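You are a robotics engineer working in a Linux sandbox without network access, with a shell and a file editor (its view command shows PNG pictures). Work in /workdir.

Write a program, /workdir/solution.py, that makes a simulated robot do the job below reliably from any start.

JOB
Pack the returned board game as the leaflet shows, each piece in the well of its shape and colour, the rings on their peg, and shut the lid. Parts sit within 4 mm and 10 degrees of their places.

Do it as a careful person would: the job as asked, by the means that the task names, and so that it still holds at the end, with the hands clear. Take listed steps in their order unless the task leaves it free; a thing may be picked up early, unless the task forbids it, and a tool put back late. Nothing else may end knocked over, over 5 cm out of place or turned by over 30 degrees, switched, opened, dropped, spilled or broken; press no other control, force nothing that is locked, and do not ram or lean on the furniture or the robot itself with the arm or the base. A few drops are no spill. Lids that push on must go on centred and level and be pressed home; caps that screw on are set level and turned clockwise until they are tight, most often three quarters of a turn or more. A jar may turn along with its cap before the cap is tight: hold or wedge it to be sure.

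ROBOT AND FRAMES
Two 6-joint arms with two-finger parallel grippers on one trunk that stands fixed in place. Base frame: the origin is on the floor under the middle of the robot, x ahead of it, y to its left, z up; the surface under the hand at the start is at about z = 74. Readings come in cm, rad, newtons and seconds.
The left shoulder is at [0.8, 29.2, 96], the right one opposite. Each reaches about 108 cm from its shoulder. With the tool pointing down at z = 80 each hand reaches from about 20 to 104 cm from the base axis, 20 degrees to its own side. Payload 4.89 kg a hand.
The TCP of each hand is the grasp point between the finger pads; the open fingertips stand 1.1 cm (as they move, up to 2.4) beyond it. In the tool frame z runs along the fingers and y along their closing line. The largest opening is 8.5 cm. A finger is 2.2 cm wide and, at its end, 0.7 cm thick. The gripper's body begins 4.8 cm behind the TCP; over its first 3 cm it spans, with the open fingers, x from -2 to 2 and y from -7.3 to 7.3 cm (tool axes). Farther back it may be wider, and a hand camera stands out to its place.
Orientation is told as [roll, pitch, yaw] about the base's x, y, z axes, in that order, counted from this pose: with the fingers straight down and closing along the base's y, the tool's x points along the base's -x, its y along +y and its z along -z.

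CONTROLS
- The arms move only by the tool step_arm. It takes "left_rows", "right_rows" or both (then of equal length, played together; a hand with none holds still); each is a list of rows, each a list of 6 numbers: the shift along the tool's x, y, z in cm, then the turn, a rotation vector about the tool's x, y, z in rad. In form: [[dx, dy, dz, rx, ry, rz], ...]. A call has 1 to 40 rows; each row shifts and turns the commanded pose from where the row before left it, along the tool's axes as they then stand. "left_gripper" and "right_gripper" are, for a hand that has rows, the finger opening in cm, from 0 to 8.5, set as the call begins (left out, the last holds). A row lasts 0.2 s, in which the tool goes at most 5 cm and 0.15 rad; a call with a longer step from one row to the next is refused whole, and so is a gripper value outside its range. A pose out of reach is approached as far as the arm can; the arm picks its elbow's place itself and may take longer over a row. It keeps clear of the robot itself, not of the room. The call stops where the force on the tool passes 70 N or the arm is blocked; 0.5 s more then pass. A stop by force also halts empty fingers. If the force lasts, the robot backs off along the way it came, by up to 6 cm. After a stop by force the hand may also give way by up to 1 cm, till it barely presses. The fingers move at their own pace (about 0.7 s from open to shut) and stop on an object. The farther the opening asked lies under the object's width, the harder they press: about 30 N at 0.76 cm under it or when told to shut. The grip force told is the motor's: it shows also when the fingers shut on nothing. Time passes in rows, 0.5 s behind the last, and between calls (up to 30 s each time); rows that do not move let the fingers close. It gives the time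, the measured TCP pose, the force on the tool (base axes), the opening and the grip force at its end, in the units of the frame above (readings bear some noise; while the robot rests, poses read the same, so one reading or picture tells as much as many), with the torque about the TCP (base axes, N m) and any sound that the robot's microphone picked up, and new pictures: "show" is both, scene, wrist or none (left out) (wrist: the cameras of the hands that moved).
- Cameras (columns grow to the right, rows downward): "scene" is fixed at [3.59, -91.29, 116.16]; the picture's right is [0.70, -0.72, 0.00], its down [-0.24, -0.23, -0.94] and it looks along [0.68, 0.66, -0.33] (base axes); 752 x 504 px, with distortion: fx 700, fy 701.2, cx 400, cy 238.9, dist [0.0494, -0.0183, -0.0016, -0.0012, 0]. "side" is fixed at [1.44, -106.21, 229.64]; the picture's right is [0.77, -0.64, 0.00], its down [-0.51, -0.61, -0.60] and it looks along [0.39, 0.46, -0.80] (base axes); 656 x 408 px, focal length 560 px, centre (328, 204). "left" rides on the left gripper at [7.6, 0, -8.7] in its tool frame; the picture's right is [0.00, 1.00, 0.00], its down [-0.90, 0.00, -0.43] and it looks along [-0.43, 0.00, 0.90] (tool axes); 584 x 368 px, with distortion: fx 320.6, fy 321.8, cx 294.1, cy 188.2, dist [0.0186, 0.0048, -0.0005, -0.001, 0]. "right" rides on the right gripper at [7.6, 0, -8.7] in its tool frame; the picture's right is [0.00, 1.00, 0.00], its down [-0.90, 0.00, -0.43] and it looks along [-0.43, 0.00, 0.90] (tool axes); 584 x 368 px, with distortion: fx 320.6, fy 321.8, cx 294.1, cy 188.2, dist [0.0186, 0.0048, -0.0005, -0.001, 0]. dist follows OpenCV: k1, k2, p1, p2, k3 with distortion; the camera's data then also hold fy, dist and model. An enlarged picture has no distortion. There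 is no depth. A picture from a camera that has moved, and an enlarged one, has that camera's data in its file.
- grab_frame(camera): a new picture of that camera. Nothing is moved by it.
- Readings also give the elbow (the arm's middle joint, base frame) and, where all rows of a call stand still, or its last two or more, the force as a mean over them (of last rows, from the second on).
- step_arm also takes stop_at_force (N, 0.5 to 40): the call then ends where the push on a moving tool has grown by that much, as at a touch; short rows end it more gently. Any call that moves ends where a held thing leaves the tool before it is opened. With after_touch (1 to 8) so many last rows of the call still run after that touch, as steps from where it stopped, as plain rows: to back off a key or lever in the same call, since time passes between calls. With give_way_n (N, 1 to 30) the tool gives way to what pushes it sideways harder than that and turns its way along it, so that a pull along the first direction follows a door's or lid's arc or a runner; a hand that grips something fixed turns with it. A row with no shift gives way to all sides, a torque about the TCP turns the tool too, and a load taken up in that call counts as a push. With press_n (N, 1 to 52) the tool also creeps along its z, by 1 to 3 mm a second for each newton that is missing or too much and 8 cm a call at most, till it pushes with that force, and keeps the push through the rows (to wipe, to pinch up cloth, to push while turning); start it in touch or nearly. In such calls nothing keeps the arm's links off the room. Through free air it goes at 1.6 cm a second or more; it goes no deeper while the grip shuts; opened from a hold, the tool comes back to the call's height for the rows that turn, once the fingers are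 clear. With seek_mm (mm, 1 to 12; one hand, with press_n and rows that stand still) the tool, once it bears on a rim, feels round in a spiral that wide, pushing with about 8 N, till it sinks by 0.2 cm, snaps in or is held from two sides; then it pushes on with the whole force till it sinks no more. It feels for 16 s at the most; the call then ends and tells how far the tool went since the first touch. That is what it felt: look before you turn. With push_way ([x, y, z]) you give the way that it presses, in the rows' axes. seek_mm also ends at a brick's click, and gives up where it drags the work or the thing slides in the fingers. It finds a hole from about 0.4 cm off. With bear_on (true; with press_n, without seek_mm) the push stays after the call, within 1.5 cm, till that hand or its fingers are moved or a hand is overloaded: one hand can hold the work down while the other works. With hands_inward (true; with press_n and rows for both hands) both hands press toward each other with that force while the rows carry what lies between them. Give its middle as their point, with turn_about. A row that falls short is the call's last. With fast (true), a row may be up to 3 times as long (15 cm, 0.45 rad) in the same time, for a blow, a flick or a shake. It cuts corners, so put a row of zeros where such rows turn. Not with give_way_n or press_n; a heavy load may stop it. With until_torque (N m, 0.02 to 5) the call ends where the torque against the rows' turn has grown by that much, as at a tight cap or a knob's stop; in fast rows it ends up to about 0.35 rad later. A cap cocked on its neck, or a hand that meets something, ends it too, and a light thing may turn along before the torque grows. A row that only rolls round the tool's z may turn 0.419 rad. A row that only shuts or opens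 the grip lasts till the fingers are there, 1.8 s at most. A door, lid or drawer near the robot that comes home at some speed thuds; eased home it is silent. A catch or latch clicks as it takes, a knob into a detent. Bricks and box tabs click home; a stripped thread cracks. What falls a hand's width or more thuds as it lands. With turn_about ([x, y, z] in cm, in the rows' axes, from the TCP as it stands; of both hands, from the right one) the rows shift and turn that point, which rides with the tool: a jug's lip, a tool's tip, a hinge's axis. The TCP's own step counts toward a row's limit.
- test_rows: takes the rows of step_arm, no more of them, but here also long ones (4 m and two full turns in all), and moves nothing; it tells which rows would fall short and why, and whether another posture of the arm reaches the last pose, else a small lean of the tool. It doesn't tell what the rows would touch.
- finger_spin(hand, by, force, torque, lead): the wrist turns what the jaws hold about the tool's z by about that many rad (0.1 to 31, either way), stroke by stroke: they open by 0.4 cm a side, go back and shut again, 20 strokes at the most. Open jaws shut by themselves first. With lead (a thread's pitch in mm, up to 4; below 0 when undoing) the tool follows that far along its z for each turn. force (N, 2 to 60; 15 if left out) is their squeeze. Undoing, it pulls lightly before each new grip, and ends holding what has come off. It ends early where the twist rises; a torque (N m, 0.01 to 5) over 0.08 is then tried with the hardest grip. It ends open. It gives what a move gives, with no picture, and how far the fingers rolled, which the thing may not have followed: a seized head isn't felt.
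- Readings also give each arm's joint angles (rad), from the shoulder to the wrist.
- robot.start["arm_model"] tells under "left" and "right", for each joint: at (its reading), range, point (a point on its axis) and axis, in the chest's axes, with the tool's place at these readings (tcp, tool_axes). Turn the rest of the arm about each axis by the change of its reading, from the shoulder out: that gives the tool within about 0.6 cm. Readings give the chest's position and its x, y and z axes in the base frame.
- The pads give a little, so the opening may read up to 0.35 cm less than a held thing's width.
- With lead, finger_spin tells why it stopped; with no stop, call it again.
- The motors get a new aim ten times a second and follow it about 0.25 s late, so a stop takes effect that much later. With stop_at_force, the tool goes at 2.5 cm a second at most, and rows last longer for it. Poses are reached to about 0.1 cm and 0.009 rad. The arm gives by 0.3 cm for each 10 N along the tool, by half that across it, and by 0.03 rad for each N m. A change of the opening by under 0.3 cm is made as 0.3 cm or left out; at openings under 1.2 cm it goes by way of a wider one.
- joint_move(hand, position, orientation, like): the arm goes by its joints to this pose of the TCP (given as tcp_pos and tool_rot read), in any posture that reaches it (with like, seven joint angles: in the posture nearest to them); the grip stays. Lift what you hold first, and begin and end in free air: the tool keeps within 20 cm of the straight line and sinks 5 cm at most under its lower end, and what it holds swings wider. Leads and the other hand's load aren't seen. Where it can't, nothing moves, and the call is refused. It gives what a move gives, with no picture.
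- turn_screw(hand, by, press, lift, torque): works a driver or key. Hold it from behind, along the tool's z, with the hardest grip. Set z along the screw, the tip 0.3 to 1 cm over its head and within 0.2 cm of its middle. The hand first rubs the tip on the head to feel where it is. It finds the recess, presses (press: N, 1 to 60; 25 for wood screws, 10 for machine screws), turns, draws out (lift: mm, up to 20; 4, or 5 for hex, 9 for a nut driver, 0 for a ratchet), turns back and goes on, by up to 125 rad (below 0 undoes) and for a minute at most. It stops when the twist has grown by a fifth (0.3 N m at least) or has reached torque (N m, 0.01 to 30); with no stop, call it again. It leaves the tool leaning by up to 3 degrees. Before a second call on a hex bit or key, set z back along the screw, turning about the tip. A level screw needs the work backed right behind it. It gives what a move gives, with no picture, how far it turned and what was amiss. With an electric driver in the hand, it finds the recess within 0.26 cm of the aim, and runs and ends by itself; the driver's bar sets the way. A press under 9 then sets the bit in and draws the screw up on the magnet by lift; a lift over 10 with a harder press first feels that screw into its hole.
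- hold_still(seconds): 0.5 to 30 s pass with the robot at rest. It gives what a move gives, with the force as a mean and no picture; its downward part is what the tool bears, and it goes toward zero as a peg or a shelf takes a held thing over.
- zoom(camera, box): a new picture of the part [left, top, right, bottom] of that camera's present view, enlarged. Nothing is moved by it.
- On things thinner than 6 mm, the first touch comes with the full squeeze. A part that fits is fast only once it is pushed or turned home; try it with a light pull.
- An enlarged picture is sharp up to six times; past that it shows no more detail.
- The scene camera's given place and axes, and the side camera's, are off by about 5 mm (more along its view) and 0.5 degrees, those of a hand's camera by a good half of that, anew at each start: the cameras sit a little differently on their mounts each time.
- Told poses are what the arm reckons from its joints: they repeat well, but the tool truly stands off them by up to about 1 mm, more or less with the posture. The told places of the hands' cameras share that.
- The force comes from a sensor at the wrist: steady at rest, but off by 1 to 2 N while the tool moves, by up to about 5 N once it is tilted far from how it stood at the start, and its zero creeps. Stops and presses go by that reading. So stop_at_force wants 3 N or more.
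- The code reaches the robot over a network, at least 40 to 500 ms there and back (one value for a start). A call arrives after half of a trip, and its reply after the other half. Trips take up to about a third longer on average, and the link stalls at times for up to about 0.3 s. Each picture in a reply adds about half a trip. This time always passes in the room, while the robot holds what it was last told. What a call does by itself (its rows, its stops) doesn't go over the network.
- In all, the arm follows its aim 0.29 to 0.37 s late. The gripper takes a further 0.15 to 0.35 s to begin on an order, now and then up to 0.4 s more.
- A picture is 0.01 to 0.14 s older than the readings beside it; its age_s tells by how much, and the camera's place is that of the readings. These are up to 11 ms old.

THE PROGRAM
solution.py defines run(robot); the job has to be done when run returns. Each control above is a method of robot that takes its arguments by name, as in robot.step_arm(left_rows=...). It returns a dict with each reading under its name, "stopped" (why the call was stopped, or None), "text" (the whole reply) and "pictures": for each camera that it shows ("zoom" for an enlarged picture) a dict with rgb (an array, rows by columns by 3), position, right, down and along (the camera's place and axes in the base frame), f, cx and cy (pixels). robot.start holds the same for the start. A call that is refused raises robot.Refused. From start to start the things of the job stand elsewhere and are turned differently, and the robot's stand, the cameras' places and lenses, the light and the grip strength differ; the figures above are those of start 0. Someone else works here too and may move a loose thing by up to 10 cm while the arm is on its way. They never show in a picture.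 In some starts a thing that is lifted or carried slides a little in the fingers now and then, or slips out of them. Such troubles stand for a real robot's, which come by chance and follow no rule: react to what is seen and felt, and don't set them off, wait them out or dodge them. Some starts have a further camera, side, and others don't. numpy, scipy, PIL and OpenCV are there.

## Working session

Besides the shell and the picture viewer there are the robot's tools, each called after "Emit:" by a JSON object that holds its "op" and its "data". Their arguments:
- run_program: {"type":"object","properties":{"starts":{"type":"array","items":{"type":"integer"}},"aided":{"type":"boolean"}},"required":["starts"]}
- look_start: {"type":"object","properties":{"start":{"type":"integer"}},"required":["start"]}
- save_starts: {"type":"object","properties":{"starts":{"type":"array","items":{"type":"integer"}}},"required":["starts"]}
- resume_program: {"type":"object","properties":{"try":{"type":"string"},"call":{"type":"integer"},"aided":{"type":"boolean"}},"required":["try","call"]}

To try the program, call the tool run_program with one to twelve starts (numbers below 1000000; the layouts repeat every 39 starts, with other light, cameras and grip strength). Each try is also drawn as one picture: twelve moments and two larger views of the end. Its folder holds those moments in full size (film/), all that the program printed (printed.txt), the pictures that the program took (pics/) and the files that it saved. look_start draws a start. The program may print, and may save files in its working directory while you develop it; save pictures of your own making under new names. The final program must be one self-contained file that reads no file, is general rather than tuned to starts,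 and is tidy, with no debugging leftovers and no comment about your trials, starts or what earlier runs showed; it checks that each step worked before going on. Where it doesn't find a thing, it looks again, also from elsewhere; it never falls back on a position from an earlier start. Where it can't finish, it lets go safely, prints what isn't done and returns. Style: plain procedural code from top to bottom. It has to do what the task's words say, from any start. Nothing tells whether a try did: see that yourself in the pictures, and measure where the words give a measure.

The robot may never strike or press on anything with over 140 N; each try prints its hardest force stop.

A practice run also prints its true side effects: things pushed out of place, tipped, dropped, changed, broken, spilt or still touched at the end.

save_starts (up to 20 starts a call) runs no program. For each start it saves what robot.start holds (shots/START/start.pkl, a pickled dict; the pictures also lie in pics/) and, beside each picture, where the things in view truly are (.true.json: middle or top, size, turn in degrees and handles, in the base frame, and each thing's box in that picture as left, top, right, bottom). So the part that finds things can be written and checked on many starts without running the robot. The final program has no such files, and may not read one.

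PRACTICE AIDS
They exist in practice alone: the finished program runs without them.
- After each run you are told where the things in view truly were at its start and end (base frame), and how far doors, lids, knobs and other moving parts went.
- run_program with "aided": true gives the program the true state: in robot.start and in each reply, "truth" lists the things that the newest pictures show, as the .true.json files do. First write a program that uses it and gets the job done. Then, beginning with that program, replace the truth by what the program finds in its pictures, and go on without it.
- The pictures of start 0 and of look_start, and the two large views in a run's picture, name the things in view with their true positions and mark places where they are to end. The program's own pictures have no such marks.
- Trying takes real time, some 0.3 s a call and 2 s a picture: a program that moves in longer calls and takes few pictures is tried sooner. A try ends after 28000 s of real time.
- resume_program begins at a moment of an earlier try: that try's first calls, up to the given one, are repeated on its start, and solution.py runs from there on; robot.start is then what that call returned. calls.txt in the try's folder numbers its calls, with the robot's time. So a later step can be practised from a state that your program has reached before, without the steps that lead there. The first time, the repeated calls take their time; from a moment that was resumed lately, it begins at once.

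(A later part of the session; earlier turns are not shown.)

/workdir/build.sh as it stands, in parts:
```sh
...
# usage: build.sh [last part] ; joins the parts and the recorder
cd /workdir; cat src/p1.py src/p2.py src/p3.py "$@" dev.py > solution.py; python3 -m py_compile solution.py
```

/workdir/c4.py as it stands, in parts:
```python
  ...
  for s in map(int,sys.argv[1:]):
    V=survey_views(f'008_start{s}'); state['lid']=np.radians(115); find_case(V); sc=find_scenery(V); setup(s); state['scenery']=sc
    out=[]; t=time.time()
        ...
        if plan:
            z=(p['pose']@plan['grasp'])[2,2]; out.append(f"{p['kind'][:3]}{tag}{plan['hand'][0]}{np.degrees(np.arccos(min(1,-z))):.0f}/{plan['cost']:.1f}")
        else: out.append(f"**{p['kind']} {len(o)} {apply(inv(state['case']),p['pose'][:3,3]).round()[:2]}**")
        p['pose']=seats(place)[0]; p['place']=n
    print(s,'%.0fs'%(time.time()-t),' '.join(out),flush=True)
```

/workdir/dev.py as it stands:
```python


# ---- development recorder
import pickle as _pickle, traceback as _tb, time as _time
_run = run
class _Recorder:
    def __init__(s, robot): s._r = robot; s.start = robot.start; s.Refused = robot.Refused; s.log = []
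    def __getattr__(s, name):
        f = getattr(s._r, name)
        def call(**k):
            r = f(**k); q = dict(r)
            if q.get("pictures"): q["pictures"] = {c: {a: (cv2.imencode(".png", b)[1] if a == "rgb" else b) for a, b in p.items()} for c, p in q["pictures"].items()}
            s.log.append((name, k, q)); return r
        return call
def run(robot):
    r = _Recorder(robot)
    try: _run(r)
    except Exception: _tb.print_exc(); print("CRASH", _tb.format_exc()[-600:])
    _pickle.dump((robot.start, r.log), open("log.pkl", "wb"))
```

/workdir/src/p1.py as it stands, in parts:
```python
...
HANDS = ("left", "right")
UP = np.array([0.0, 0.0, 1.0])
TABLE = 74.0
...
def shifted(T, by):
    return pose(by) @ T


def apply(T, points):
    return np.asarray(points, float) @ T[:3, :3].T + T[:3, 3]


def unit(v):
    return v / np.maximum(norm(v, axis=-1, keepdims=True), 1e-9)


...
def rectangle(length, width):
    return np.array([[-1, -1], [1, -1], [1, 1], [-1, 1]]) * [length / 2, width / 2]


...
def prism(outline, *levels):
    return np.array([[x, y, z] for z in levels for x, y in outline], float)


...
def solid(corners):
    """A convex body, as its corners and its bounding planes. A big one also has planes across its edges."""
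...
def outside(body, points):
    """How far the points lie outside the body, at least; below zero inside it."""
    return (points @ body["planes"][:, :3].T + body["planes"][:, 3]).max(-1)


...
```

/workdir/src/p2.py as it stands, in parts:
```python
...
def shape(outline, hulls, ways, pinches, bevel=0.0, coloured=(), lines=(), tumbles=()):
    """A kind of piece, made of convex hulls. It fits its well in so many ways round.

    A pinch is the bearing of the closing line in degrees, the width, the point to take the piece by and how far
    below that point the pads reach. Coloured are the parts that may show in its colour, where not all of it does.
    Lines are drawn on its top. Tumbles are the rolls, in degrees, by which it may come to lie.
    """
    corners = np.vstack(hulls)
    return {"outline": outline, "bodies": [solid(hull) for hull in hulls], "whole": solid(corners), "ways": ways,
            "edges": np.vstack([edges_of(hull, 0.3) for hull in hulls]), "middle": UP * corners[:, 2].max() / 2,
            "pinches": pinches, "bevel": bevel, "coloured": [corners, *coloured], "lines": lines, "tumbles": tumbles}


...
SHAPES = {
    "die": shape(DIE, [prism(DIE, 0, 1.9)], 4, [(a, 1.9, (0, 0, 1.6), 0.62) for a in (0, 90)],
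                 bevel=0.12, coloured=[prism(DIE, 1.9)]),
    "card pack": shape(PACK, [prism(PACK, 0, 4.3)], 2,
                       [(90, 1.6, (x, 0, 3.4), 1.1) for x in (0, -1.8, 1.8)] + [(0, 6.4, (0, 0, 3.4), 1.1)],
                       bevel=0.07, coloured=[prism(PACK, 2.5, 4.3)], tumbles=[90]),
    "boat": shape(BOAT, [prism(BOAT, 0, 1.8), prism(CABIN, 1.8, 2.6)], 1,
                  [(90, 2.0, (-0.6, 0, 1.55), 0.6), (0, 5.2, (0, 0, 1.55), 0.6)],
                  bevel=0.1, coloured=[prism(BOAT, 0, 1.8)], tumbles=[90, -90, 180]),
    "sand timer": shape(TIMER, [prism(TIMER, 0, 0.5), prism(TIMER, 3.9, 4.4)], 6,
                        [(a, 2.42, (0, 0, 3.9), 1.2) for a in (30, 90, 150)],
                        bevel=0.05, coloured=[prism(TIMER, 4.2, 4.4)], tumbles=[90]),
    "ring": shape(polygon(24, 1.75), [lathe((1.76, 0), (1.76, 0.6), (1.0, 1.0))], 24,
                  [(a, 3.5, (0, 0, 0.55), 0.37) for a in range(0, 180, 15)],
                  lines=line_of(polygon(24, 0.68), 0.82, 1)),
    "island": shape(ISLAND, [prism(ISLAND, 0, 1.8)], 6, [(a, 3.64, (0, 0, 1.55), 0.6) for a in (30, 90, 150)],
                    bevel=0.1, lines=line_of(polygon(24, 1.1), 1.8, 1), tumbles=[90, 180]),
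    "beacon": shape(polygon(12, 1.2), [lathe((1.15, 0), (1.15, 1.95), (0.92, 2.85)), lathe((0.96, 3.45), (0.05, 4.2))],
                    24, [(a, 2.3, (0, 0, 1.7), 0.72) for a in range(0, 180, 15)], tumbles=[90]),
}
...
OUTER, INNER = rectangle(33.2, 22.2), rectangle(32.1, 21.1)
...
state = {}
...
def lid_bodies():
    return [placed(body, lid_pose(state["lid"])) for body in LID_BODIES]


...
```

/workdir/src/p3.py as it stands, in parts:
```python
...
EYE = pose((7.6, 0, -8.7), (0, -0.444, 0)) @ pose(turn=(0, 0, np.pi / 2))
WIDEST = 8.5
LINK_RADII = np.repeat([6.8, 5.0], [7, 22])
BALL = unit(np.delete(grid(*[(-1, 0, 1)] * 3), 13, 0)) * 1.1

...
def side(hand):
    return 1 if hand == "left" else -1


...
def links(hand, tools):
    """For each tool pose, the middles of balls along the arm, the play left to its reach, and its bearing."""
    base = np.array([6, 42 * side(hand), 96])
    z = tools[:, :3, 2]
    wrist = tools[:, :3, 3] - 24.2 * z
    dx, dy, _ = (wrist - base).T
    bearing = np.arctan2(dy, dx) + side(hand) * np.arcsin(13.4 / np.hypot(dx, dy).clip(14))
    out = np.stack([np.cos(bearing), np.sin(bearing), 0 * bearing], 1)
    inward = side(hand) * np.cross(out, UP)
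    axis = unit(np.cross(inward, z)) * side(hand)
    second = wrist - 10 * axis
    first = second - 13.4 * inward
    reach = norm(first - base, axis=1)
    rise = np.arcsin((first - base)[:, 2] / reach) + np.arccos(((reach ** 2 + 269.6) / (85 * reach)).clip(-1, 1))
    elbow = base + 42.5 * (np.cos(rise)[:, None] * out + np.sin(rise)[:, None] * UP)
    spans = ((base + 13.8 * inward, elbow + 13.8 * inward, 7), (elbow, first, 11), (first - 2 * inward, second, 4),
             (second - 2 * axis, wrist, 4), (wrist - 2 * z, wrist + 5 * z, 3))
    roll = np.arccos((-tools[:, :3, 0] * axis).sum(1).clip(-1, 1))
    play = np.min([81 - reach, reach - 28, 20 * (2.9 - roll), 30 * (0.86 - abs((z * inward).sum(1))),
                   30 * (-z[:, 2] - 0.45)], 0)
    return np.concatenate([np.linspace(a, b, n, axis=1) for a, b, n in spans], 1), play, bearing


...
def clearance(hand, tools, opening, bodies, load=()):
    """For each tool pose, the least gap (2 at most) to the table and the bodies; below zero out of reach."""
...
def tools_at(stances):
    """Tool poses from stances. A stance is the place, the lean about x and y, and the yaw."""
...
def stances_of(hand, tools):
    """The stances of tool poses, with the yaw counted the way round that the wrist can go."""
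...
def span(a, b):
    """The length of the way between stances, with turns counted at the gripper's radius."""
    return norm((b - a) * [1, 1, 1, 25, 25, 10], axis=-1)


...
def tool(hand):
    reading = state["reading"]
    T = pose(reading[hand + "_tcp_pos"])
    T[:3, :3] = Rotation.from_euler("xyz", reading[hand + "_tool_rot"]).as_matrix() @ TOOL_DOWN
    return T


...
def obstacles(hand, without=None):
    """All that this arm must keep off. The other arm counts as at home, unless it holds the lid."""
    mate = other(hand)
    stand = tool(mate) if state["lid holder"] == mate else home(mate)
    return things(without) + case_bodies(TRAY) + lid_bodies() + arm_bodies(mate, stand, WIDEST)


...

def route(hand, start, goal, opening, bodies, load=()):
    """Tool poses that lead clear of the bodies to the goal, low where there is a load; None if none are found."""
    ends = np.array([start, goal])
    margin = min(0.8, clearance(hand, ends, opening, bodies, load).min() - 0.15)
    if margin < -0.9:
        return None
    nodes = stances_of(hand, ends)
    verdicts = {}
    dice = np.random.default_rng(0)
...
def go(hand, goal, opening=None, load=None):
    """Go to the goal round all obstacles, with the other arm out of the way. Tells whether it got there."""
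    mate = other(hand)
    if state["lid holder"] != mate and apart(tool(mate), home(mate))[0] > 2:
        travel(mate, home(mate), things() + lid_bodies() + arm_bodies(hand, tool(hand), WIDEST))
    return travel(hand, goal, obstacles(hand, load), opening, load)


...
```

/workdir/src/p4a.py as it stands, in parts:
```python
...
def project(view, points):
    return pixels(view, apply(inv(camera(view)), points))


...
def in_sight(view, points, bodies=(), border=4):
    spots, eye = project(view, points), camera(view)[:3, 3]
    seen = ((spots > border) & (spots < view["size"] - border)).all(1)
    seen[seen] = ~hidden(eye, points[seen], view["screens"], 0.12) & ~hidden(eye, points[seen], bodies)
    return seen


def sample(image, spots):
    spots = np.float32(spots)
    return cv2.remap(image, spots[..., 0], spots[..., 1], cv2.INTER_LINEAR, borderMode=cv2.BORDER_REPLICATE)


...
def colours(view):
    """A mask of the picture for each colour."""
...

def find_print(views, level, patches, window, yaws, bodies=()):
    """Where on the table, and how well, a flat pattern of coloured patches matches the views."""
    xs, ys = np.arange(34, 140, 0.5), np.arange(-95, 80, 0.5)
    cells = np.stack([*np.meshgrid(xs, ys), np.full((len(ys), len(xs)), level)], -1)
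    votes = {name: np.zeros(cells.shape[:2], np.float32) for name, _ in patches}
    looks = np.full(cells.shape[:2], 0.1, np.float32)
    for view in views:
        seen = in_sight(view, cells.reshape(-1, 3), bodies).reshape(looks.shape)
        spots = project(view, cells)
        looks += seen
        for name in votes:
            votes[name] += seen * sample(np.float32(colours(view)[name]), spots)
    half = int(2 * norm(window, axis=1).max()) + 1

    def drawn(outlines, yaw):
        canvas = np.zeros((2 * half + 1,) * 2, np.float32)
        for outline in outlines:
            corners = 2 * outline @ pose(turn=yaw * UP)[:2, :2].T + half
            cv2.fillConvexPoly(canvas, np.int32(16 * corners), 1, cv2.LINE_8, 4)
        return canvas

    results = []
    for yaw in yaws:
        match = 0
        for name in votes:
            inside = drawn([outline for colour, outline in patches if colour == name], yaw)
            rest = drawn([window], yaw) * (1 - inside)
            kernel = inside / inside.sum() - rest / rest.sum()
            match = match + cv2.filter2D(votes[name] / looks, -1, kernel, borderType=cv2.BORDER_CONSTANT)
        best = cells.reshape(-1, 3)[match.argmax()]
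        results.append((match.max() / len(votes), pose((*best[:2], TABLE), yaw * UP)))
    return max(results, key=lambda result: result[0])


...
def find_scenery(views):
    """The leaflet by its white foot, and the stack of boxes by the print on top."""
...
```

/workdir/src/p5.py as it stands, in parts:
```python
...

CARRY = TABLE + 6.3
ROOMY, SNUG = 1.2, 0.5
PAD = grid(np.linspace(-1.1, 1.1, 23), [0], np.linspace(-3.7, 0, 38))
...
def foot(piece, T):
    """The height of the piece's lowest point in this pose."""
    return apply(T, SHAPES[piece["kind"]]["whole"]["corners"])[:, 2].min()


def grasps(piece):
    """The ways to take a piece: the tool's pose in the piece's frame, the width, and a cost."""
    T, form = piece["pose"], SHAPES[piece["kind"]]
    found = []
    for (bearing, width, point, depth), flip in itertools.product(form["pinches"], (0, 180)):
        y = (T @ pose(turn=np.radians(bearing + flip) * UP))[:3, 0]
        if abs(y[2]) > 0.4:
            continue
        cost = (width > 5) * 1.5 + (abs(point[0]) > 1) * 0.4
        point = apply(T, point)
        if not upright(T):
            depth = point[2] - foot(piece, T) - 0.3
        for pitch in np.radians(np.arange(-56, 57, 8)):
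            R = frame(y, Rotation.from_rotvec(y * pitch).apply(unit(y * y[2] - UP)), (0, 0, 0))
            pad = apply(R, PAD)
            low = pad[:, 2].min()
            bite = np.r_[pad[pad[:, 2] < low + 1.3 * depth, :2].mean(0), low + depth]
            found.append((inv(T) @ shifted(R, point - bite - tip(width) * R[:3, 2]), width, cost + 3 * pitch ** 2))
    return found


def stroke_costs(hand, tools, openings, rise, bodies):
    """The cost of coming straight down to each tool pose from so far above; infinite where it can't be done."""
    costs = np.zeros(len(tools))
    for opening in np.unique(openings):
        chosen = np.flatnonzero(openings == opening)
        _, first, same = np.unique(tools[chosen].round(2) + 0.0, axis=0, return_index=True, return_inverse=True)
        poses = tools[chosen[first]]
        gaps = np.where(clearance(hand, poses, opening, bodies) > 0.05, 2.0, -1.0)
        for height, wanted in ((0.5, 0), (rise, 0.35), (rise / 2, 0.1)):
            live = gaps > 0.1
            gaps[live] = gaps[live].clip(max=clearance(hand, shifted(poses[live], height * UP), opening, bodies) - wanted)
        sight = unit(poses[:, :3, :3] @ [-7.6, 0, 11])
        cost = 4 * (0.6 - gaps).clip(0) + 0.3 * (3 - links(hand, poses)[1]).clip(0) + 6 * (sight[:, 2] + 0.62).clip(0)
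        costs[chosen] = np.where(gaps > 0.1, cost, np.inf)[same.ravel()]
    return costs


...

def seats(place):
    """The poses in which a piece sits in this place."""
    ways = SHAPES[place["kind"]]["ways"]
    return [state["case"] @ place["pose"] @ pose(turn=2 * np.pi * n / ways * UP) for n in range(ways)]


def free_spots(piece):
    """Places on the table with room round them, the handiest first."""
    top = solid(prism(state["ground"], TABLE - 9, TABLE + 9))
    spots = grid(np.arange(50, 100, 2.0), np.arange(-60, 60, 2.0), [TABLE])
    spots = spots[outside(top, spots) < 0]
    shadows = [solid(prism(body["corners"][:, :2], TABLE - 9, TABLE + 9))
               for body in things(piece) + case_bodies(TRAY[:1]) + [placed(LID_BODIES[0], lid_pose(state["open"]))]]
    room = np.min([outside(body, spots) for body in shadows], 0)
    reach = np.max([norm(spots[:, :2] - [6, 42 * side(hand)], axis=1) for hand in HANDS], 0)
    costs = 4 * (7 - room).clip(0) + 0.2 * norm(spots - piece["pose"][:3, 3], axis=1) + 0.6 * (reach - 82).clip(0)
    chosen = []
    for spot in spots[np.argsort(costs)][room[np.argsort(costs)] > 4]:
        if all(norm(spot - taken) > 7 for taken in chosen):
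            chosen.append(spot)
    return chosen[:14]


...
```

```bash
cd /workdir; python3 - <<'E'
s=open('src/p3.py').read()
a=s.index('def route('); b=s.index('def go(')
s=s[:a]+'''def risk(stances):
    """How much worse than a low carry over the bare table it is to lose a load here."""
    places = stances[..., :3]
    over_case = (abs(apply(inv(state["case"]), places)[..., :2]) < OUTER[2]).all(-1)
    return 1 + 0.1 * (places[..., 2] - CARRY - 3).clip(0) + 0.5 * over_case + 3 * (outside(state["top"], places) + 3).clip(0, 5)


def route(hand, start, goal, opening, bodies, load=()):
    """Tool poses that lead clear of the bodies to the goal, by a safe way for a load; None if none are found."""
    ends = np.array([start, goal])
    margin = min(0.8, clearance(hand, ends, opening, bodies, load).min() - 0.15)
    if margin < -0.9:
        return None

    def free(stances):
        return clearance(hand, tools_at(stances), opening, bodies, load) > margin

    nodes = a, b = stances_of(hand, ends)
    dice = np.random.default_rng(0)
    for count in (0, 45, 70):
        if count:
            more = a + dice.choice([0, 0.25, 0.5, 0.75, 1], (400, 1)) * (b - a)
            more += dice.random((400, 1)) * dice.normal(size=more.shape) * [20, 20, 0, 0.3, 0.3, 0.4]
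            more[:, 2] += 30 * (dice.random(400) * 1.5 - 0.5).clip(0) ** 1.5
            more = np.vstack([[end + [0, 0, rise, 0, 0, 0] for end in (a, b) for rise in (4, 12, 20, 26)], more])
            more = more[(more[:, 0] > 36) & (more[:, 2] < 118) & (more[:, 1] * side(hand) > -45)]
            nodes = np.vstack([nodes, more[free(more)][:count]])
        i, j = np.triu_indices(len(nodes), 1)
        for share in (0.5, 0.25, 0.75):
            keep = free(nodes[i] + share * (nodes[j] - nodes[i])) if len(i) else []
            i, j = i[keep], j[keep]
        costs = np.full((len(nodes),) * 2, np.inf)
        costs[i, j] = costs[j, i] = 3 + span(nodes[i], nodes[j]) * (
            risk(np.linspace(nodes[i], nodes[j], 7)).mean(0) if len(load) else 1)
        passed = set()
        for _ in range(150):
            before = dijkstra(costs, indices=1, return_predecessors=True)[1]
            if before[0] < 0:
                break
            chain = [0]
            while chain[-1] != 1:
                chain.append(before[chain[-1]])
            for i, j in set(zip(chain, chain[1:])) - passed:
                if not free(np.linspace(nodes[i], nodes[j], int(span(nodes[i], nodes[j]) / 1.2) + 2)).all():
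                    costs[i, j] = costs[j, i] = np.inf
                    break
                passed.add((i, j))
            else:
                return list(tools_at(nodes[chain[1:]]))
    return None


'''+s[b:]
s=s.replace('WIDEST = 8.5\n','WIDEST = 8.5\nCARRY = TABLE + 6.3\n').replace("30 * (-z[:, 2] - 0.45)","30 * (-z[:, 2] - 0.3)")
s=s.replace('''    z = tools[:, :3, 2]
    leans''','''    z = tools[:, :3, 2]
    leans''')
open('src/p3.py','w').write(s)

s=open('src/p2.py').read()
s=s.replace('''[(a, 1.9, (0, 0, 1.6), 0.62) for a in (0, 90)],
                 bevel''','''
                 [(a, 2.59 if a % 90 else 1.9, (0, 0, 1.6), 0.62, 3 if a % 90 else 0) for a in range(0, 180, 45)],
                 bevel''').replace("4, \n","4,\n")
s=s.replace("[(90, 1.6, (x, 0, 3.4), 1.1) for x in (0, -1.8, 1.8)] + [(0, 6.4, (0, 0, 3.4), 1.1)]","[(90, 1.6, (x, 0, 3.4), 1.1, abs(x) / 3) for x in (0, -1.8, 1.8)]\n                       + [(0, 6.4, (0, 0, 3.4), 1.1, 1.5)]")
s=s.replace("[(90, 2.0, (-0.6, 0, 1.55), 0.6), (0, 5.2, (0, 0, 1.55), 0.6)]","[(90, 2.0, (-0.6, 0, 1.55), 0.6, 0), (0, 5.1, (0, 0, 1.55), 0.6, 3)]")
s=s.replace("(0, 0, 3.9), 1.2) for","(0, 0, 3.9), 1.2, 0) for").replace("0.37) for","0.37, 0) for").replace("0.72) for","0.72, 0) for")
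s=s.replace(" [(a, 3.64, (0, 0, 1.55), 0.6) for a in (30, 90, 150)],","\n                    [(a, 3.64 if a % 60 else 4.17, (0, 0, 1.55), 0.6, 0 if a % 60 else 3) for a in range(0, 180, 30)],")
s=s.replace('''the point to take the piece by and how far
    below that point the pads reach. Coloured''','''the point to take the piece by, how far
    below that point the pads reach, and a cost. Coloured''')
open('src/p2.py','w').write(s)

s=open('src/p4a.py').read()
a=s.index('def find_print('); b=s.index('    half = int(2 * norm(window')
s=s[:a]+'''def colour_maps(views, level, names, bodies=()):
    """A grid of points at this height, half a cm apart, and for each colour the share of views that show it there."""
    xs, ys = np.meshgrid(np.arange(34, 140, 0.5), np.arange(-95, 80, 0.5))
    cells = np.stack([xs, ys, np.full(xs.shape, level)], -1)
    votes = {name: np.zeros(xs.shape, np.float32) for name in names}
    looks = np.full(xs.shape, 0.1, np.float32)
    for view in views:
        seen = in_sight(view, cells.reshape(-1, 3), bodies).reshape(xs.shape)
        spots = project(view, cells)
        looks += seen
        for name in votes:
            votes[name] += seen * sample(np.float32(colours(view)[name]), spots)
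    return cells, {name: votes[name] / looks for name in votes}


def find_top(views):
    """The space above the table's top."""
    cells, shares = colour_maps(views, TABLE, ["table"], lid_bodies())
    mask = cv2.morphologyEx(np.uint8(shares["table"] > 0.6), cv2.MORPH_OPEN, np.ones((9, 9)))
    parts = [cells[contour[:, 0, 1], contour[:, 0, 0], :2]
             for contour in cv2.findContours(mask, cv2.RETR_EXTERNAL, cv2.CHAIN_APPROX_SIMPLE)[0]
             if cv2.contourArea(contour) > 1600]
    outline = np.vstack(parts + [apply(state["case"], prism(OUTER, 0))[:, :2]])
    low, high = outline.min(0), outline.max(0)
    return solid(prism(rectangle(max(70, high[0] - low[0]), high[1] - low[1]) + [low[0] + 35, (low + high)[1] / 2], 0, 200))


def find_print(views, level, patches, window, yaws, bodies=()):
    """How well, and where on the table, a flat pattern of coloured patches matches the views."""
    cells, shares = colour_maps(views, level, {name for name, _ in patches}, bodies)
'''+s[b:]
s=s.replace("for name in votes:\n            inside","for name in shares:\n            inside").replace("cv2.filter2D(votes[name] / looks,","cv2.filter2D(shares[name],").replace("match.max() / len(votes)","match.max() / len(shares)")
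open('src/p4a.py','w').write(s)

s=open('src/p5.py').read()
s=s.replace("CARRY = TABLE + 6.3\n","")
s=s.replace("(bearing, width, point, depth), flip","(bearing, width, point, depth, cost), flip").replace("        cost = (width > 5) * 1.5 + (abs(point[0]) > 1) * 0.4\n","")
s=s.replace("np.arange(-56, 57, 8)","np.arange(-64, 65, 8)")
a=s.index('def stroke_costs'); b=s.index('def seats')
s=s[:a]+'''def stroke_costs(hand, tools, openings, lifts, bodies):
    """The cost of coming straight down to each tool pose from the end of its lift; infinite where it can't be done."""
    costs = np.zeros(len(tools))
    for opening in np.unique(openings):
        chosen = np.flatnonzero(openings == opening)
        _, first, same = np.unique(tools[chosen].round(2) + 0.0, axis=0, return_index=True, return_inverse=True)
        poses, ways = tools[chosen[first]], lifts[chosen[first]]
        gaps = np.where(clearance(hand, poses, opening, bodies) > 0.05, 2.0, -1.0)
        for share, wanted in ((0.09, 0), (1, 0.35), (0.33, 0.1), (0.66, 0.1)):
            live = gaps > 0.1
            between = poses[live]
            between[:, :3, 3] += share * ways[live]
            gaps[live] = gaps[live].clip(max=clearance(hand, between, opening, bodies) - wanted)
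        sight = unit(poses[:, :3, :3] @ [-7.6, 0, 11])
        cost = 4 * (0.6 - gaps).clip(0) + 0.3 * (3 - links(hand, poses)[1]).clip(0) + 6 * (sight[:, 2] + 0.62).clip(0)
        costs[chosen] = np.where(gaps > 0.1, cost, np.inf)[same.ravel()]
    return costs


def picks(piece, hands):
    """The ways in which these hands can take the piece up: straight up, else back along the leaning tool."""
    options = grasps(piece)
    found = []
    for hand in hands if options else ():
        tools = piece["pose"] @ np.array([grasp for grasp, _, _ in options])
        openings = np.array([width + ROOMY for _, width, _ in options]).round(1)
        rise, bodies = CARRY - foot(piece, piece["pose"]), obstacles(hand)
        costs, lifts = np.full(len(tools), np.inf), np.zeros((len(tools), 3))
        for slant in (0, 1):
            left = costs == np.inf
            lifts[left] = rise * (UP - slant * tools[left, :3, 2] * [1.5, 1.5, 0])
            costs[left] = slant + stroke_costs(hand, tools[left], openings[left], lifts[left], bodies)
        costs += 0.008 * span(stances_of(hand, tool(hand)[None]), stances_of(hand, tools))
        found += [{"hand": hand, "grasp": grasp, "width": width, "lift": lift, "cost": cost + own}
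                  for cost, lift, (grasp, width, own) in zip(costs, lifts, options) if cost < np.inf]
    return found


def raised(piece, T):
    return shifted(T, UP * (CARRY - foot(piece, T)))


def transfer(piece, options, goals):
    """The best of the picks with which the piece can be carried to one of the goal poses; None if none can."""
    plans = []
    for hand in HANDS:
        pairs = [{**option, "goal": goal} for option in options if option["hand"] == hand for goal in goals]
        if pairs:
            starts = np.array([piece["pose"] @ pair["grasp"] for pair in pairs])
            ends = np.array([pair["goal"] @ pair["grasp"] for pair in pairs])
            openings = np.array([pair["width"] + SNUG for pair in pairs]).round(1)
            lifts = np.tile(UP * (CARRY - goals[0][2, 3]), (len(pairs), 1))
            costs = stroke_costs(hand, ends, openings, lifts, obstacles(hand, piece))
            costs += 0.015 * span(stances_of(hand, starts), stances_of(hand, ends))
            plans += [{**pair, "cost": pair["cost"] + cost} for cost, pair in zip(costs, pairs) if cost < np.inf]
    plans.sort(key=lambda plan: plan["cost"])
    for plan in plans[:1] + plans[4:20:10]:
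        hand, grasp = plan["hand"], plan["grasp"]
        start, end = shifted(piece["pose"], plan["lift"]) @ grasp, raised(piece, plan["goal"]) @ grasp
        load = apply(inv(grasp), SHAPES[piece["kind"]]["whole"]["corners"])
        plan["way"] = route(hand, start, end, round(plan["width"], 1), obstacles(hand, piece), load)
        if plan["way"]:
            return plan
    return None


'''+s[b:]
s=s.replace('''    top = solid(prism(state["ground"], TABLE - 9, TABLE + 9))
''','').replace("outside(top, spots) < 0]",'outside(state["top"], spots) < -5]')
open('src/p5.py','w').write(s)
s=open('c4.py').read()
s=s.replace("sc=find_scenery(V);","sc=find_scenery(V); state['top']=find_top(V);").replace("""{plan['cost']:.1f}")""","""{plan['cost']:.1f}"+('' if len(plan['way'])<2 else f"[{len(plan['way'])} z{max(w[2,3] for w in plan['way']):.0f} x{min(w[0,3] for w in plan['way']):.0f}]"))""")
s=s.replace("print(s,","print(s,state['top']['corners'][:,:2].min(0),state['top']['corners'][:,:2].max(0),")
open('c4.py','w').write(s)
E
export OMP_NUM_THREADS=1 OPENBLAS_NUM_THREADS=1; (timeout 400 python3 c4.py 1 2 6 7 9 11 > o1.txt 2>&1 & timeout 400 python3 c4.py 17 23 30 33 34 38 > o2.txt 2>&1; wait); cat o1.txt o2.txt
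```

```text
1 [ 42.75 -65.5 ] [118.25  55.  ] 9s diel8/1.1[5 z105 x73] diel40/7.6[4 z105 x73] carl0/1.8[3 z102 x48] carr8/3.0 boal0/1.2[3 z105 x54] boar0/0.9 boal0/1.0[4 z101 x50] boar16/1.1 sanr0/1.1 rinl24/2.4[3 z100 x47] rinl24/2.3[3 z100 x47] rinr8/0.9 isll8/0.9[4 z96 x46] islr0/0.9 isll8/2.2[2 z111 x69] beal8/0.7[4 z96 x51] beal8/0.7[4 z100 x47] bear8/0.9[3 z101 x46] bear8/1.0[4 z101 x47]
2 [ 42. -65.] [118.  55.] 7s diel0/0.8 diel0/0.7 carl0/1.1 carr16/1.7[4 z110 x74] boal0/1.0 boal32/4.2 boal0/0.8 boar0/1.0[3 z88 x46] **sand timer 0 [ 1. 17.]** rinl8/1.2 rinl8/0.9 rinr8/0.8[3 z83 x45] isll8/0.8 islr8/1.2[2 z109 x75] isll0/1.0 beal16/1.1 beal0/0.8 beal0/0.8 beal0/0.7
6 [ 42.75 -59.5 ] [118.25  65.5 ] 7s diel0/0.5 diel0/1.0 carl0/0.8 carr0/1.1 boal0/0.9 boar0/0.8 boal0/0.9 boar16/5.8 sanr0/1.2 rinl8/0.8 rinl0/1.1 rinr0/0.6 isll0/1.1 isll0/0.6 isll0/0.7 beal0/0.6 beal0/0.6 beal0/0.7 beal0/0.7
7 [ 42.75 -66.  ] [118.25  55.  ] 6s diel0/0.7 diel0/0.9 carl0/1.1 carr0/1.5 boal0/0.5 boar0/1.1 boal0/0.9 boar0/0.8 sanr0/1.1 rinl8/1.2 **ring 0 [-12.  18.]** **ring 0 [15. 20.]** isll0/0.5 islr0/0.8 isll0/1.1 beal0/0.6 beal0/0.7 beal0/0.7 beal8/0.8
9 [ 43.  -65.5] [118.  56.] 7s diel0/0.5 diel0/0.6 carl8/1.2 carr0/1.3[4 z101 x57] boal16/1.3 boar0/1.0[3 z86 x53] boal0/0.6 boar0/0.9[3 z100 x52] sanr0/1.4[3 z90 x57] rinl8/0.8 rinl8/0.9 rinr8/1.2[3 z83 x52] isll24/1.3 islr16/2.1[4 z108 x74] isll0/1.2 bear24/1.8 beal16/1.2 beal8/0.8 beal0/0.8
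11 [ 61.  -75.5] [131.   45.5] 20s dier0/0.7 diel0/0.4 carRr32/2.5 carr16/1.9[3 z107 x71] **boat 91 [24. -7.]** boar16/1.2[4 z109 x85] boal32/7.2[2 z84 x87] boar8/1.3[4 z100 x64] sanr0/1.3[3 z102 x68] rinl16/0.8 rinl16/0.9 rinr8/1.2[3 z83 x63] islRl0/0.9 islRr48/13.3[3 z88 x64] isll32/2.5 **beacon 557 [ 25. -23.]** bear32/2.7 bear8/1.1 bear0/1.0
17 [ 55.25 -61.5 ] [125.75  61.  ] 6s **die 0 [-12.  19.]** diel0/0.8 carl0/0.9 carr0/1.2 boal0/1.1[2 z84 x69] boar0/1.0[2 z84 x69] boal0/0.9 boar0/0.5 sanr0/0.9 **ring 0 [ 2. 17.]** rinl8/1.1 rinr8/0.5 isll0/1.0 islr8/1.2[2 z84 x74] isll0/1.0 beal0/0.6 beal0/0.6 beal0/0.7 beal0/0.8
23 [ 41.75 -63.5 ] [121.25  60.5 ] 6s diel0/1.4 diel0/0.9 carl0/1.1 carr0/1.2 boal0/1.0 boar0/0.7 boal0/0.7 boaRr16/4.6 sanr0/1.0 rinr8/1.2 rinl16/1.5 rinr8/0.9 isll0/0.7 **island 0 [25. 28.]** isll8/1.0 beal0/0.7 beal8/0.8 beal8/1.0 bear8/1.2
30 [ 42.5 -70.5] [117.5  50. ] 7s diel0/0.5 diel0/0.9 carl0/1.0 carr0/1.3 boal0/0.7 boar0/0.7 **boat 0 [-6. 19.]** boar0/0.8 sanr0/0.9 rinl16/1.4[2 z83 x75] rinl16/1.0 rinr8/0.8 isll0/0.7 islr0/1.2 isll0/1.0 beal0/0.6 beal0/0.7 beal8/0.8 beal16/1.1
33 [ 60.  -55.5] [130.   66.5] 5s diel0/0.6 diel0/0.9 carl0/1.2 carr0/1.4 boal0/0.4 boal0/0.7 boal0/0.7 boar0/0.9 sanr0/1.2 rinl16/1.4 rinl16/1.3 rinr8/1.0 isll0/0.7 **island 0 [13. 20.]** isll0/1.3 beal0/0.6 beal0/0.6 beal8/0.7 beal16/1.0
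34 [ 43.  -75.5] [118.  46.] 8s dier8/0.8 dier16/1.1 carr0/1.3 carr8/1.2[2 z85 x67] boaRl0/0.5 boar0/1.0[2 z84 x81] boal32/2.2 boar32/3.4[2 z84 x85] sanr0/1.1 rinl0/1.1 rinl0/0.7 rinr8/1.3 islr8/1.1[3 z84 x64] islr0/0.8 islr16/1.6 bear0/1.3[3 z85 x65] bear8/1.2[2 z84 x75] bear8/1.2[2 z85 x74] beal8/0.8[2 z85 x74]
38 [ 55.5 -65. ] [125.5  55.5] 8s diel16/0.8 dier48/5.2[3 z100 x60] carRl0/0.8 carr8/1.4 boar8/1.3[3 z90 x65] boar0/0.8 boal16/1.1 boar16/1.2 sanr0/1.2 rinl8/0.7 rinl0/0.8 rinr8/0.9[3 z87 x62] islr48/10.1[3 z84 x57] islr0/0.8[2 z84 x80] isll0/0.9 bear8/1.4[3 z96 x62] beal8/0.9[2 z87 x75] beal8/0.7[3 z85 x68] beal8/0.6[3 z85 x68]
```

```bash
cd /workdir && ls && wc -l src/* && cat build.sh && cat src/p1.py src/p2.py
```

```text
__pycache__
ba0.pkl
ba_case.py
ba_piece.py
build.sh
c1.py
c2.py
c3.py
c4.py
dev.py
g.py
g2.py
g3.py
g4.py
g5.py
lib0.py
logs.py
mont.py
o1.txt
o2.txt
off.py
pics
runs
shots
solution.py
src
start0
stats.py
truth.py
v
views0.pkl
views1.pkl
vis0.py
  153 src/p1.py
   95 src/p2.py
  230 src/p3.py
  378 src/p4a.py
  136 src/p5.py
   11 src/t_survey.py
 1003 total
#!/bin/bash
# usage: build.sh [last part] ; joins the parts and the recorder
cd /workdir; cat src/p1.py src/p2.py src/p3.py "$@" dev.py > solution.py; python3 -m py_compile solution.py
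"""Pack the board game in the leaflet's order and shut the lid.

Lengths are in cm. A pose is a 4 x 4 matrix. The case's frame lies in the middle of its underside,
with x along the hinge and y toward it; a piece's frame lies in the middle of its foot.
"""
import functools
import itertools

import cv2
import numpy as np
from numpy.linalg import inv, norm
from scipy.optimize import least_squares
from scipy.sparse.csgraph import dijkstra
from scipy.spatial import ConvexHull
from scipy.spatial.transform import Rotation

# ---------------------------------------------------------------- geometry

HANDS = ("left", "right")
UP = np.array([0.0, 0.0, 1.0])
TABLE = 74.0


def pose(place=(0, 0, 0), turn=(0, 0, 0)):
    T = np.eye(4)
    T[:3, :3] = Rotation.from_rotvec(turn).as_matrix()
    T[:3, 3] = place
    return T


def frame(y, z, place):
    T = np.eye(4)
    T[:3] = np.stack([np.cross(y, z), y, z, place], 1)
    return T


def shifted(T, by):
    return pose(by) @ T


def apply(T, points):
    return np.asarray(points, float) @ T[:3, :3].T + T[:3, 3]


def unit(v):
    return v / np.maximum(norm(v, axis=-1, keepdims=True), 1e-9)


def wrap(angle, period=2 * np.pi):
    return (angle + period / 2) % period - period / 2


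def yaw_of(T):
    return np.arctan2(T[1, 0], T[0, 0])


def turn_of(T):
    return Rotation.from_matrix(T[:3, :3]).as_rotvec()


def apart(A, B):
    """The distance and the angle between two poses."""
    return norm(A[:3, 3] - B[:3, 3]), norm(turn_of(inv(A) @ B))


def grid(*axes):
    return np.array(list(itertools.product(*axes)), float)


def polygon(corners, radius):
    t = np.arange(corners) * 2 * np.pi / corners
    return radius * np.stack([np.cos(t), np.sin(t)], 1)


def rectangle(length, width):
    return np.array([[-1, -1], [1, -1], [1, 1], [-1, 1]]) * [length / 2, width / 2]


def grown(outline, by):
    side = unit(np.roll(outline, -1, 0) - outline) @ [[0, -1], [1, 0]]
    last = np.roll(side, 1, 0)
    return outline + by * (side + last) / (1 + (side * last).sum(1))[:, None]


def prism(outline, *levels):
    return np.array([[x, y, z] for z in levels for x, y in outline], float)


def lathe(*profile):
    return np.vstack([prism(polygon(24, r), z) for r, z in profile])


def solid(corners):
    """A convex body, as its corners and its bounding planes. A big one also has planes across its edges."""
    hull = ConvexHull(corners)
    corners, planes = hull.points[hull.vertices], np.unique(hull.equations.round(5), axis=0)
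    if np.ptp(corners, axis=0).max() > 20:
        ways = unit(np.delete(grid(*[(-1, 0, 1)] * 3), 13, 0))
        planes = np.vstack([planes, np.c_[ways, -(corners @ ways.T).max(0)]])
    return {"corners": corners, "planes": planes}


def placed(body, T):
    normals = body["planes"][:, :3] @ T[:3, :3].T
    return {"corners": apply(T, body["corners"]), "planes": np.c_[normals, body["planes"][:, 3] - normals @ T[:3, 3]]}


def outside(body, points):
    """How far the points lie outside the body, at least; below zero inside it."""
    return (points @ body["planes"][:, :3].T + body["planes"][:, 3]).max(-1)


def hidden(eye, points, bodies, slack=0.0):
    """Which points lie behind one of the bodies, each grown by slack, as seen from the eye."""
    rays = points - eye
    ways = unit(rays)
    result = np.zeros(len(points), bool)
    for body in bodies:
        middle = body["corners"].mean(0) - eye
        radius = norm(body["corners"] - eye - middle, axis=1).max() + 2 * abs(slack)
        near = np.flatnonzero(middle @ middle - (ways @ middle) ** 2 < radius ** 2)
        if len(near):
            rate = rays[near] @ body["planes"][:, :3].T
            rate = np.where(abs(rate) < 1e-9, 1e-9, rate)
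            cut = (slack - body["planes"][:, :3] @ eye - body["planes"][:, 3]) / rate
            enter = np.where(rate < 0, cut, 0).max(1)
            result[near] |= enter < np.where(rate > 0, cut, 1).min(1).clip(max=1)
    return result


def edges_of(corners, step):
    """Points along a convex body's edges. A row holds the point, the edge's way and both faces' normals."""
    hull = ConvexHull(corners)
    rows = []
    for i, triangle in enumerate(hull.simplices):
        for k, j in enumerate(hull.neighbors[i]):
            first, second = hull.equations[[i, j], :3]
            if j > i and first @ second < 0.9999:
                a, b = hull.points[np.delete(triangle, k)]
                count = max(1, int(norm(b - a) / step))
                rows += [np.r_[a + (b - a) * (n + 1) / (count + 1), unit(b - a), first, second] for n in range(count)]
    return np.array(rows)


def line_of(outline, level, step):
    """Points along a level outline. A row holds the point and the line's way."""
    rows = []
    for a, b in zip(outline, np.roll(outline, -1, 0)):
        count = max(1, int(norm(b - a) / step))
        rows += [np.r_[a + (b - a) * (n + 1) / (count + 1), level, unit(b - a), 0] for n in range(count)]
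    return np.array(rows)


# ---------------------------------------------------------------- the game

def shape(outline, hulls, ways, pinches, bevel=0.0, coloured=(), lines=(), tumbles=()):
    """A kind of piece, made of convex hulls. It fits its well in so many ways round.

    A pinch is the bearing of the closing line in degrees, the width, the point to take the piece by, how far
    below that point the pads reach, and a cost. Coloured are the parts that may show in its colour, where not all of it does.
    Lines are drawn on its top. Tumbles are the rolls, in degrees, by which it may come to lie.
    """
    corners = np.vstack(hulls)
    return {"outline": outline, "bodies": [solid(hull) for hull in hulls], "whole": solid(corners), "ways": ways,
            "edges": np.vstack([edges_of(hull, 0.3) for hull in hulls]), "middle": UP * corners[:, 2].max() / 2,
            "pinches": pinches, "bevel": bevel, "coloured": [corners, *coloured], "lines": lines, "tumbles": tumbles}


PACK, DIE, ISLAND, TIMER = rectangle(6.4, 1.6), rectangle(1.9, 1.9), polygon(6, 2.1), polygon(6, 1.4)
BOAT = np.array([[-2.6, -1], [0.9, -1], [2.6, 0], [0.9, 1], [-2.6, 1]])
CABIN = rectangle(1.7, 1.2) - [1.15, 0]
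SHAPES = {
    "die": shape(DIE, [prism(DIE, 0, 1.9)], 4,
                 [(a, 2.59 if a % 90 else 1.9, (0, 0, 1.6), 0.62, 3 if a % 90 else 0) for a in range(0, 180, 45)],
                 bevel=0.12, coloured=[prism(DIE, 1.9)]),
    "card pack": shape(PACK, [prism(PACK, 0, 4.3)], 2,
                       [(90, 1.6, (x, 0, 3.4), 1.1, abs(x) / 3) for x in (0, -1.8, 1.8)]
                       + [(0, 6.4, (0, 0, 3.4), 1.1, 1.5)],
                       bevel=0.07, coloured=[prism(PACK, 2.5, 4.3)], tumbles=[90]),
    "boat": shape(BOAT, [prism(BOAT, 0, 1.8), prism(CABIN, 1.8, 2.6)], 1,
                  [(90, 2.0, (-0.6, 0, 1.55), 0.6, 0), (0, 5.1, (0, 0, 1.55), 0.6, 3)],
                  bevel=0.1, coloured=[prism(BOAT, 0, 1.8)], tumbles=[90, -90, 180]),
    "sand timer": shape(TIMER, [prism(TIMER, 0, 0.5), prism(TIMER, 3.9, 4.4)], 6,
                        [(a, 2.42, (0, 0, 3.9), 1.2, 0) for a in (30, 90, 150)],
                        bevel=0.05, coloured=[prism(TIMER, 4.2, 4.4)], tumbles=[90]),
    "ring": shape(polygon(24, 1.75), [lathe((1.76, 0), (1.76, 0.6), (1.0, 1.0))], 24,
                  [(a, 3.5, (0, 0, 0.55), 0.37, 0) for a in range(0, 180, 15)],
                  lines=line_of(polygon(24, 0.68), 0.82, 1)),
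    "island": shape(ISLAND, [prism(ISLAND, 0, 1.8)], 6,
                    [(a, 3.64 if a % 60 else 4.17, (0, 0, 1.55), 0.6, 0 if a % 60 else 3) for a in range(0, 180, 30)],
                    bevel=0.1, lines=line_of(polygon(24, 1.1), 1.8, 1), tumbles=[90, 180]),
    "beacon": shape(polygon(12, 1.2), [lathe((1.15, 0), (1.15, 1.95), (0.92, 2.85)), lathe((0.96, 3.45), (0.05, 4.2))],
                    24, [(a, 2.3, (0, 0, 1.7), 0.72, 0) for a in range(0, 180, 15)], tumbles=[90]),
}

FLOOR, RIM, WALL, PEG_TOP = 0.6, 1.4, 2.7, 4.4
PEG = np.array([11.6, 4.0])
FLEET = ("red", "blue", "green", "yellow")
PLACES = [{"kind": kind, "colour": colour, "pose": pose(place)} for kind, colour, place in (
    [("die", "white", (x, -7.2, FLOOR)) for x in (5.8, 11.5)]
    + [("card pack", colour, (x, -7.2, FLOOR)) for colour, x in (("purple", -11.0), ("teal", -2.2))]
    + [("boat", colour, (7.7 * n - 11.53, -2.2, FLOOR)) for n, colour in enumerate(FLEET)]
    + [("sand timer", "black", (6.4, 2.8, FLOOR))]
    + [("ring", "orange", (*PEG, FLOOR + n)) for n in range(3)]
    + [("island", "green", (x, 2.8, FLOOR)) for x in (-11.8, -5.2, 1.4)]
    + [("beacon", colour, (6.0 * n - 11.8, 7.6, FLOOR)) for n, colour in enumerate(FLEET)])]
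WELLS = [(place["colour"], SHAPES[place["kind"]]["outline"] + place["pose"][:2, 3])
         for place in PLACES if place["kind"] != "ring"]

OUTER, INNER = rectangle(33.2, 22.2), rectangle(32.1, 21.1)
WALLS = [solid(prism([OUTER[n - 1], OUTER[n], INNER[n], INNER[n - 1]], 0, WALL)) for n in range(4)]
POST = solid(prism(polygon(12, 0.6) + PEG, FLOOR, PEG_TOP))
TRAY = [solid(prism(OUTER, 0, FLOOR))] + [solid(prism(grown(outline, 0.45), FLOOR, RIM)) for _, outline in WELLS]

HINGE = pose((0, 11.4, WALL))
LID_TOP = 3.5
LID = prism(OUTER - [0, 11.4], 0, LID_TOP)
LID_BODIES = [solid(LID), solid(prism(rectangle(3.8, 1.4) - [0, 23.1], 0.7, 1.3))]

# The leaflet's stand, from the middle of its foot, and the stack of boxes; both with some room round them.
LEAFLET = solid([[x, y, z] for x, z in ((-1.5, 0), (14, 28), (19, 28), (19, 0)) for y in (-22.5, 22.5)])
STACK = solid(prism(rectangle(24, 30.5), 0, 11.5))

state = {}


def lid_pose(angle):
    return state["case"] @ HINGE @ pose(turn=(-angle, 0, 0))


def body_of(piece):
    return placed(SHAPES[piece["kind"]]["whole"], piece["pose"])


def lid_bodies():
    return [placed(body, lid_pose(state["lid"])) for body in LID_BODIES]


def case_bodies(parts):
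    return [placed(body, state["case"]) for body in parts]


def things(without=None):
    """What stands on the table, apart from the case's tray and lid."""
    return (state["scenery"] + case_bodies(WALLS + [POST])
            + [body_of(piece) for piece in state["pieces"] if piece is not without])
```

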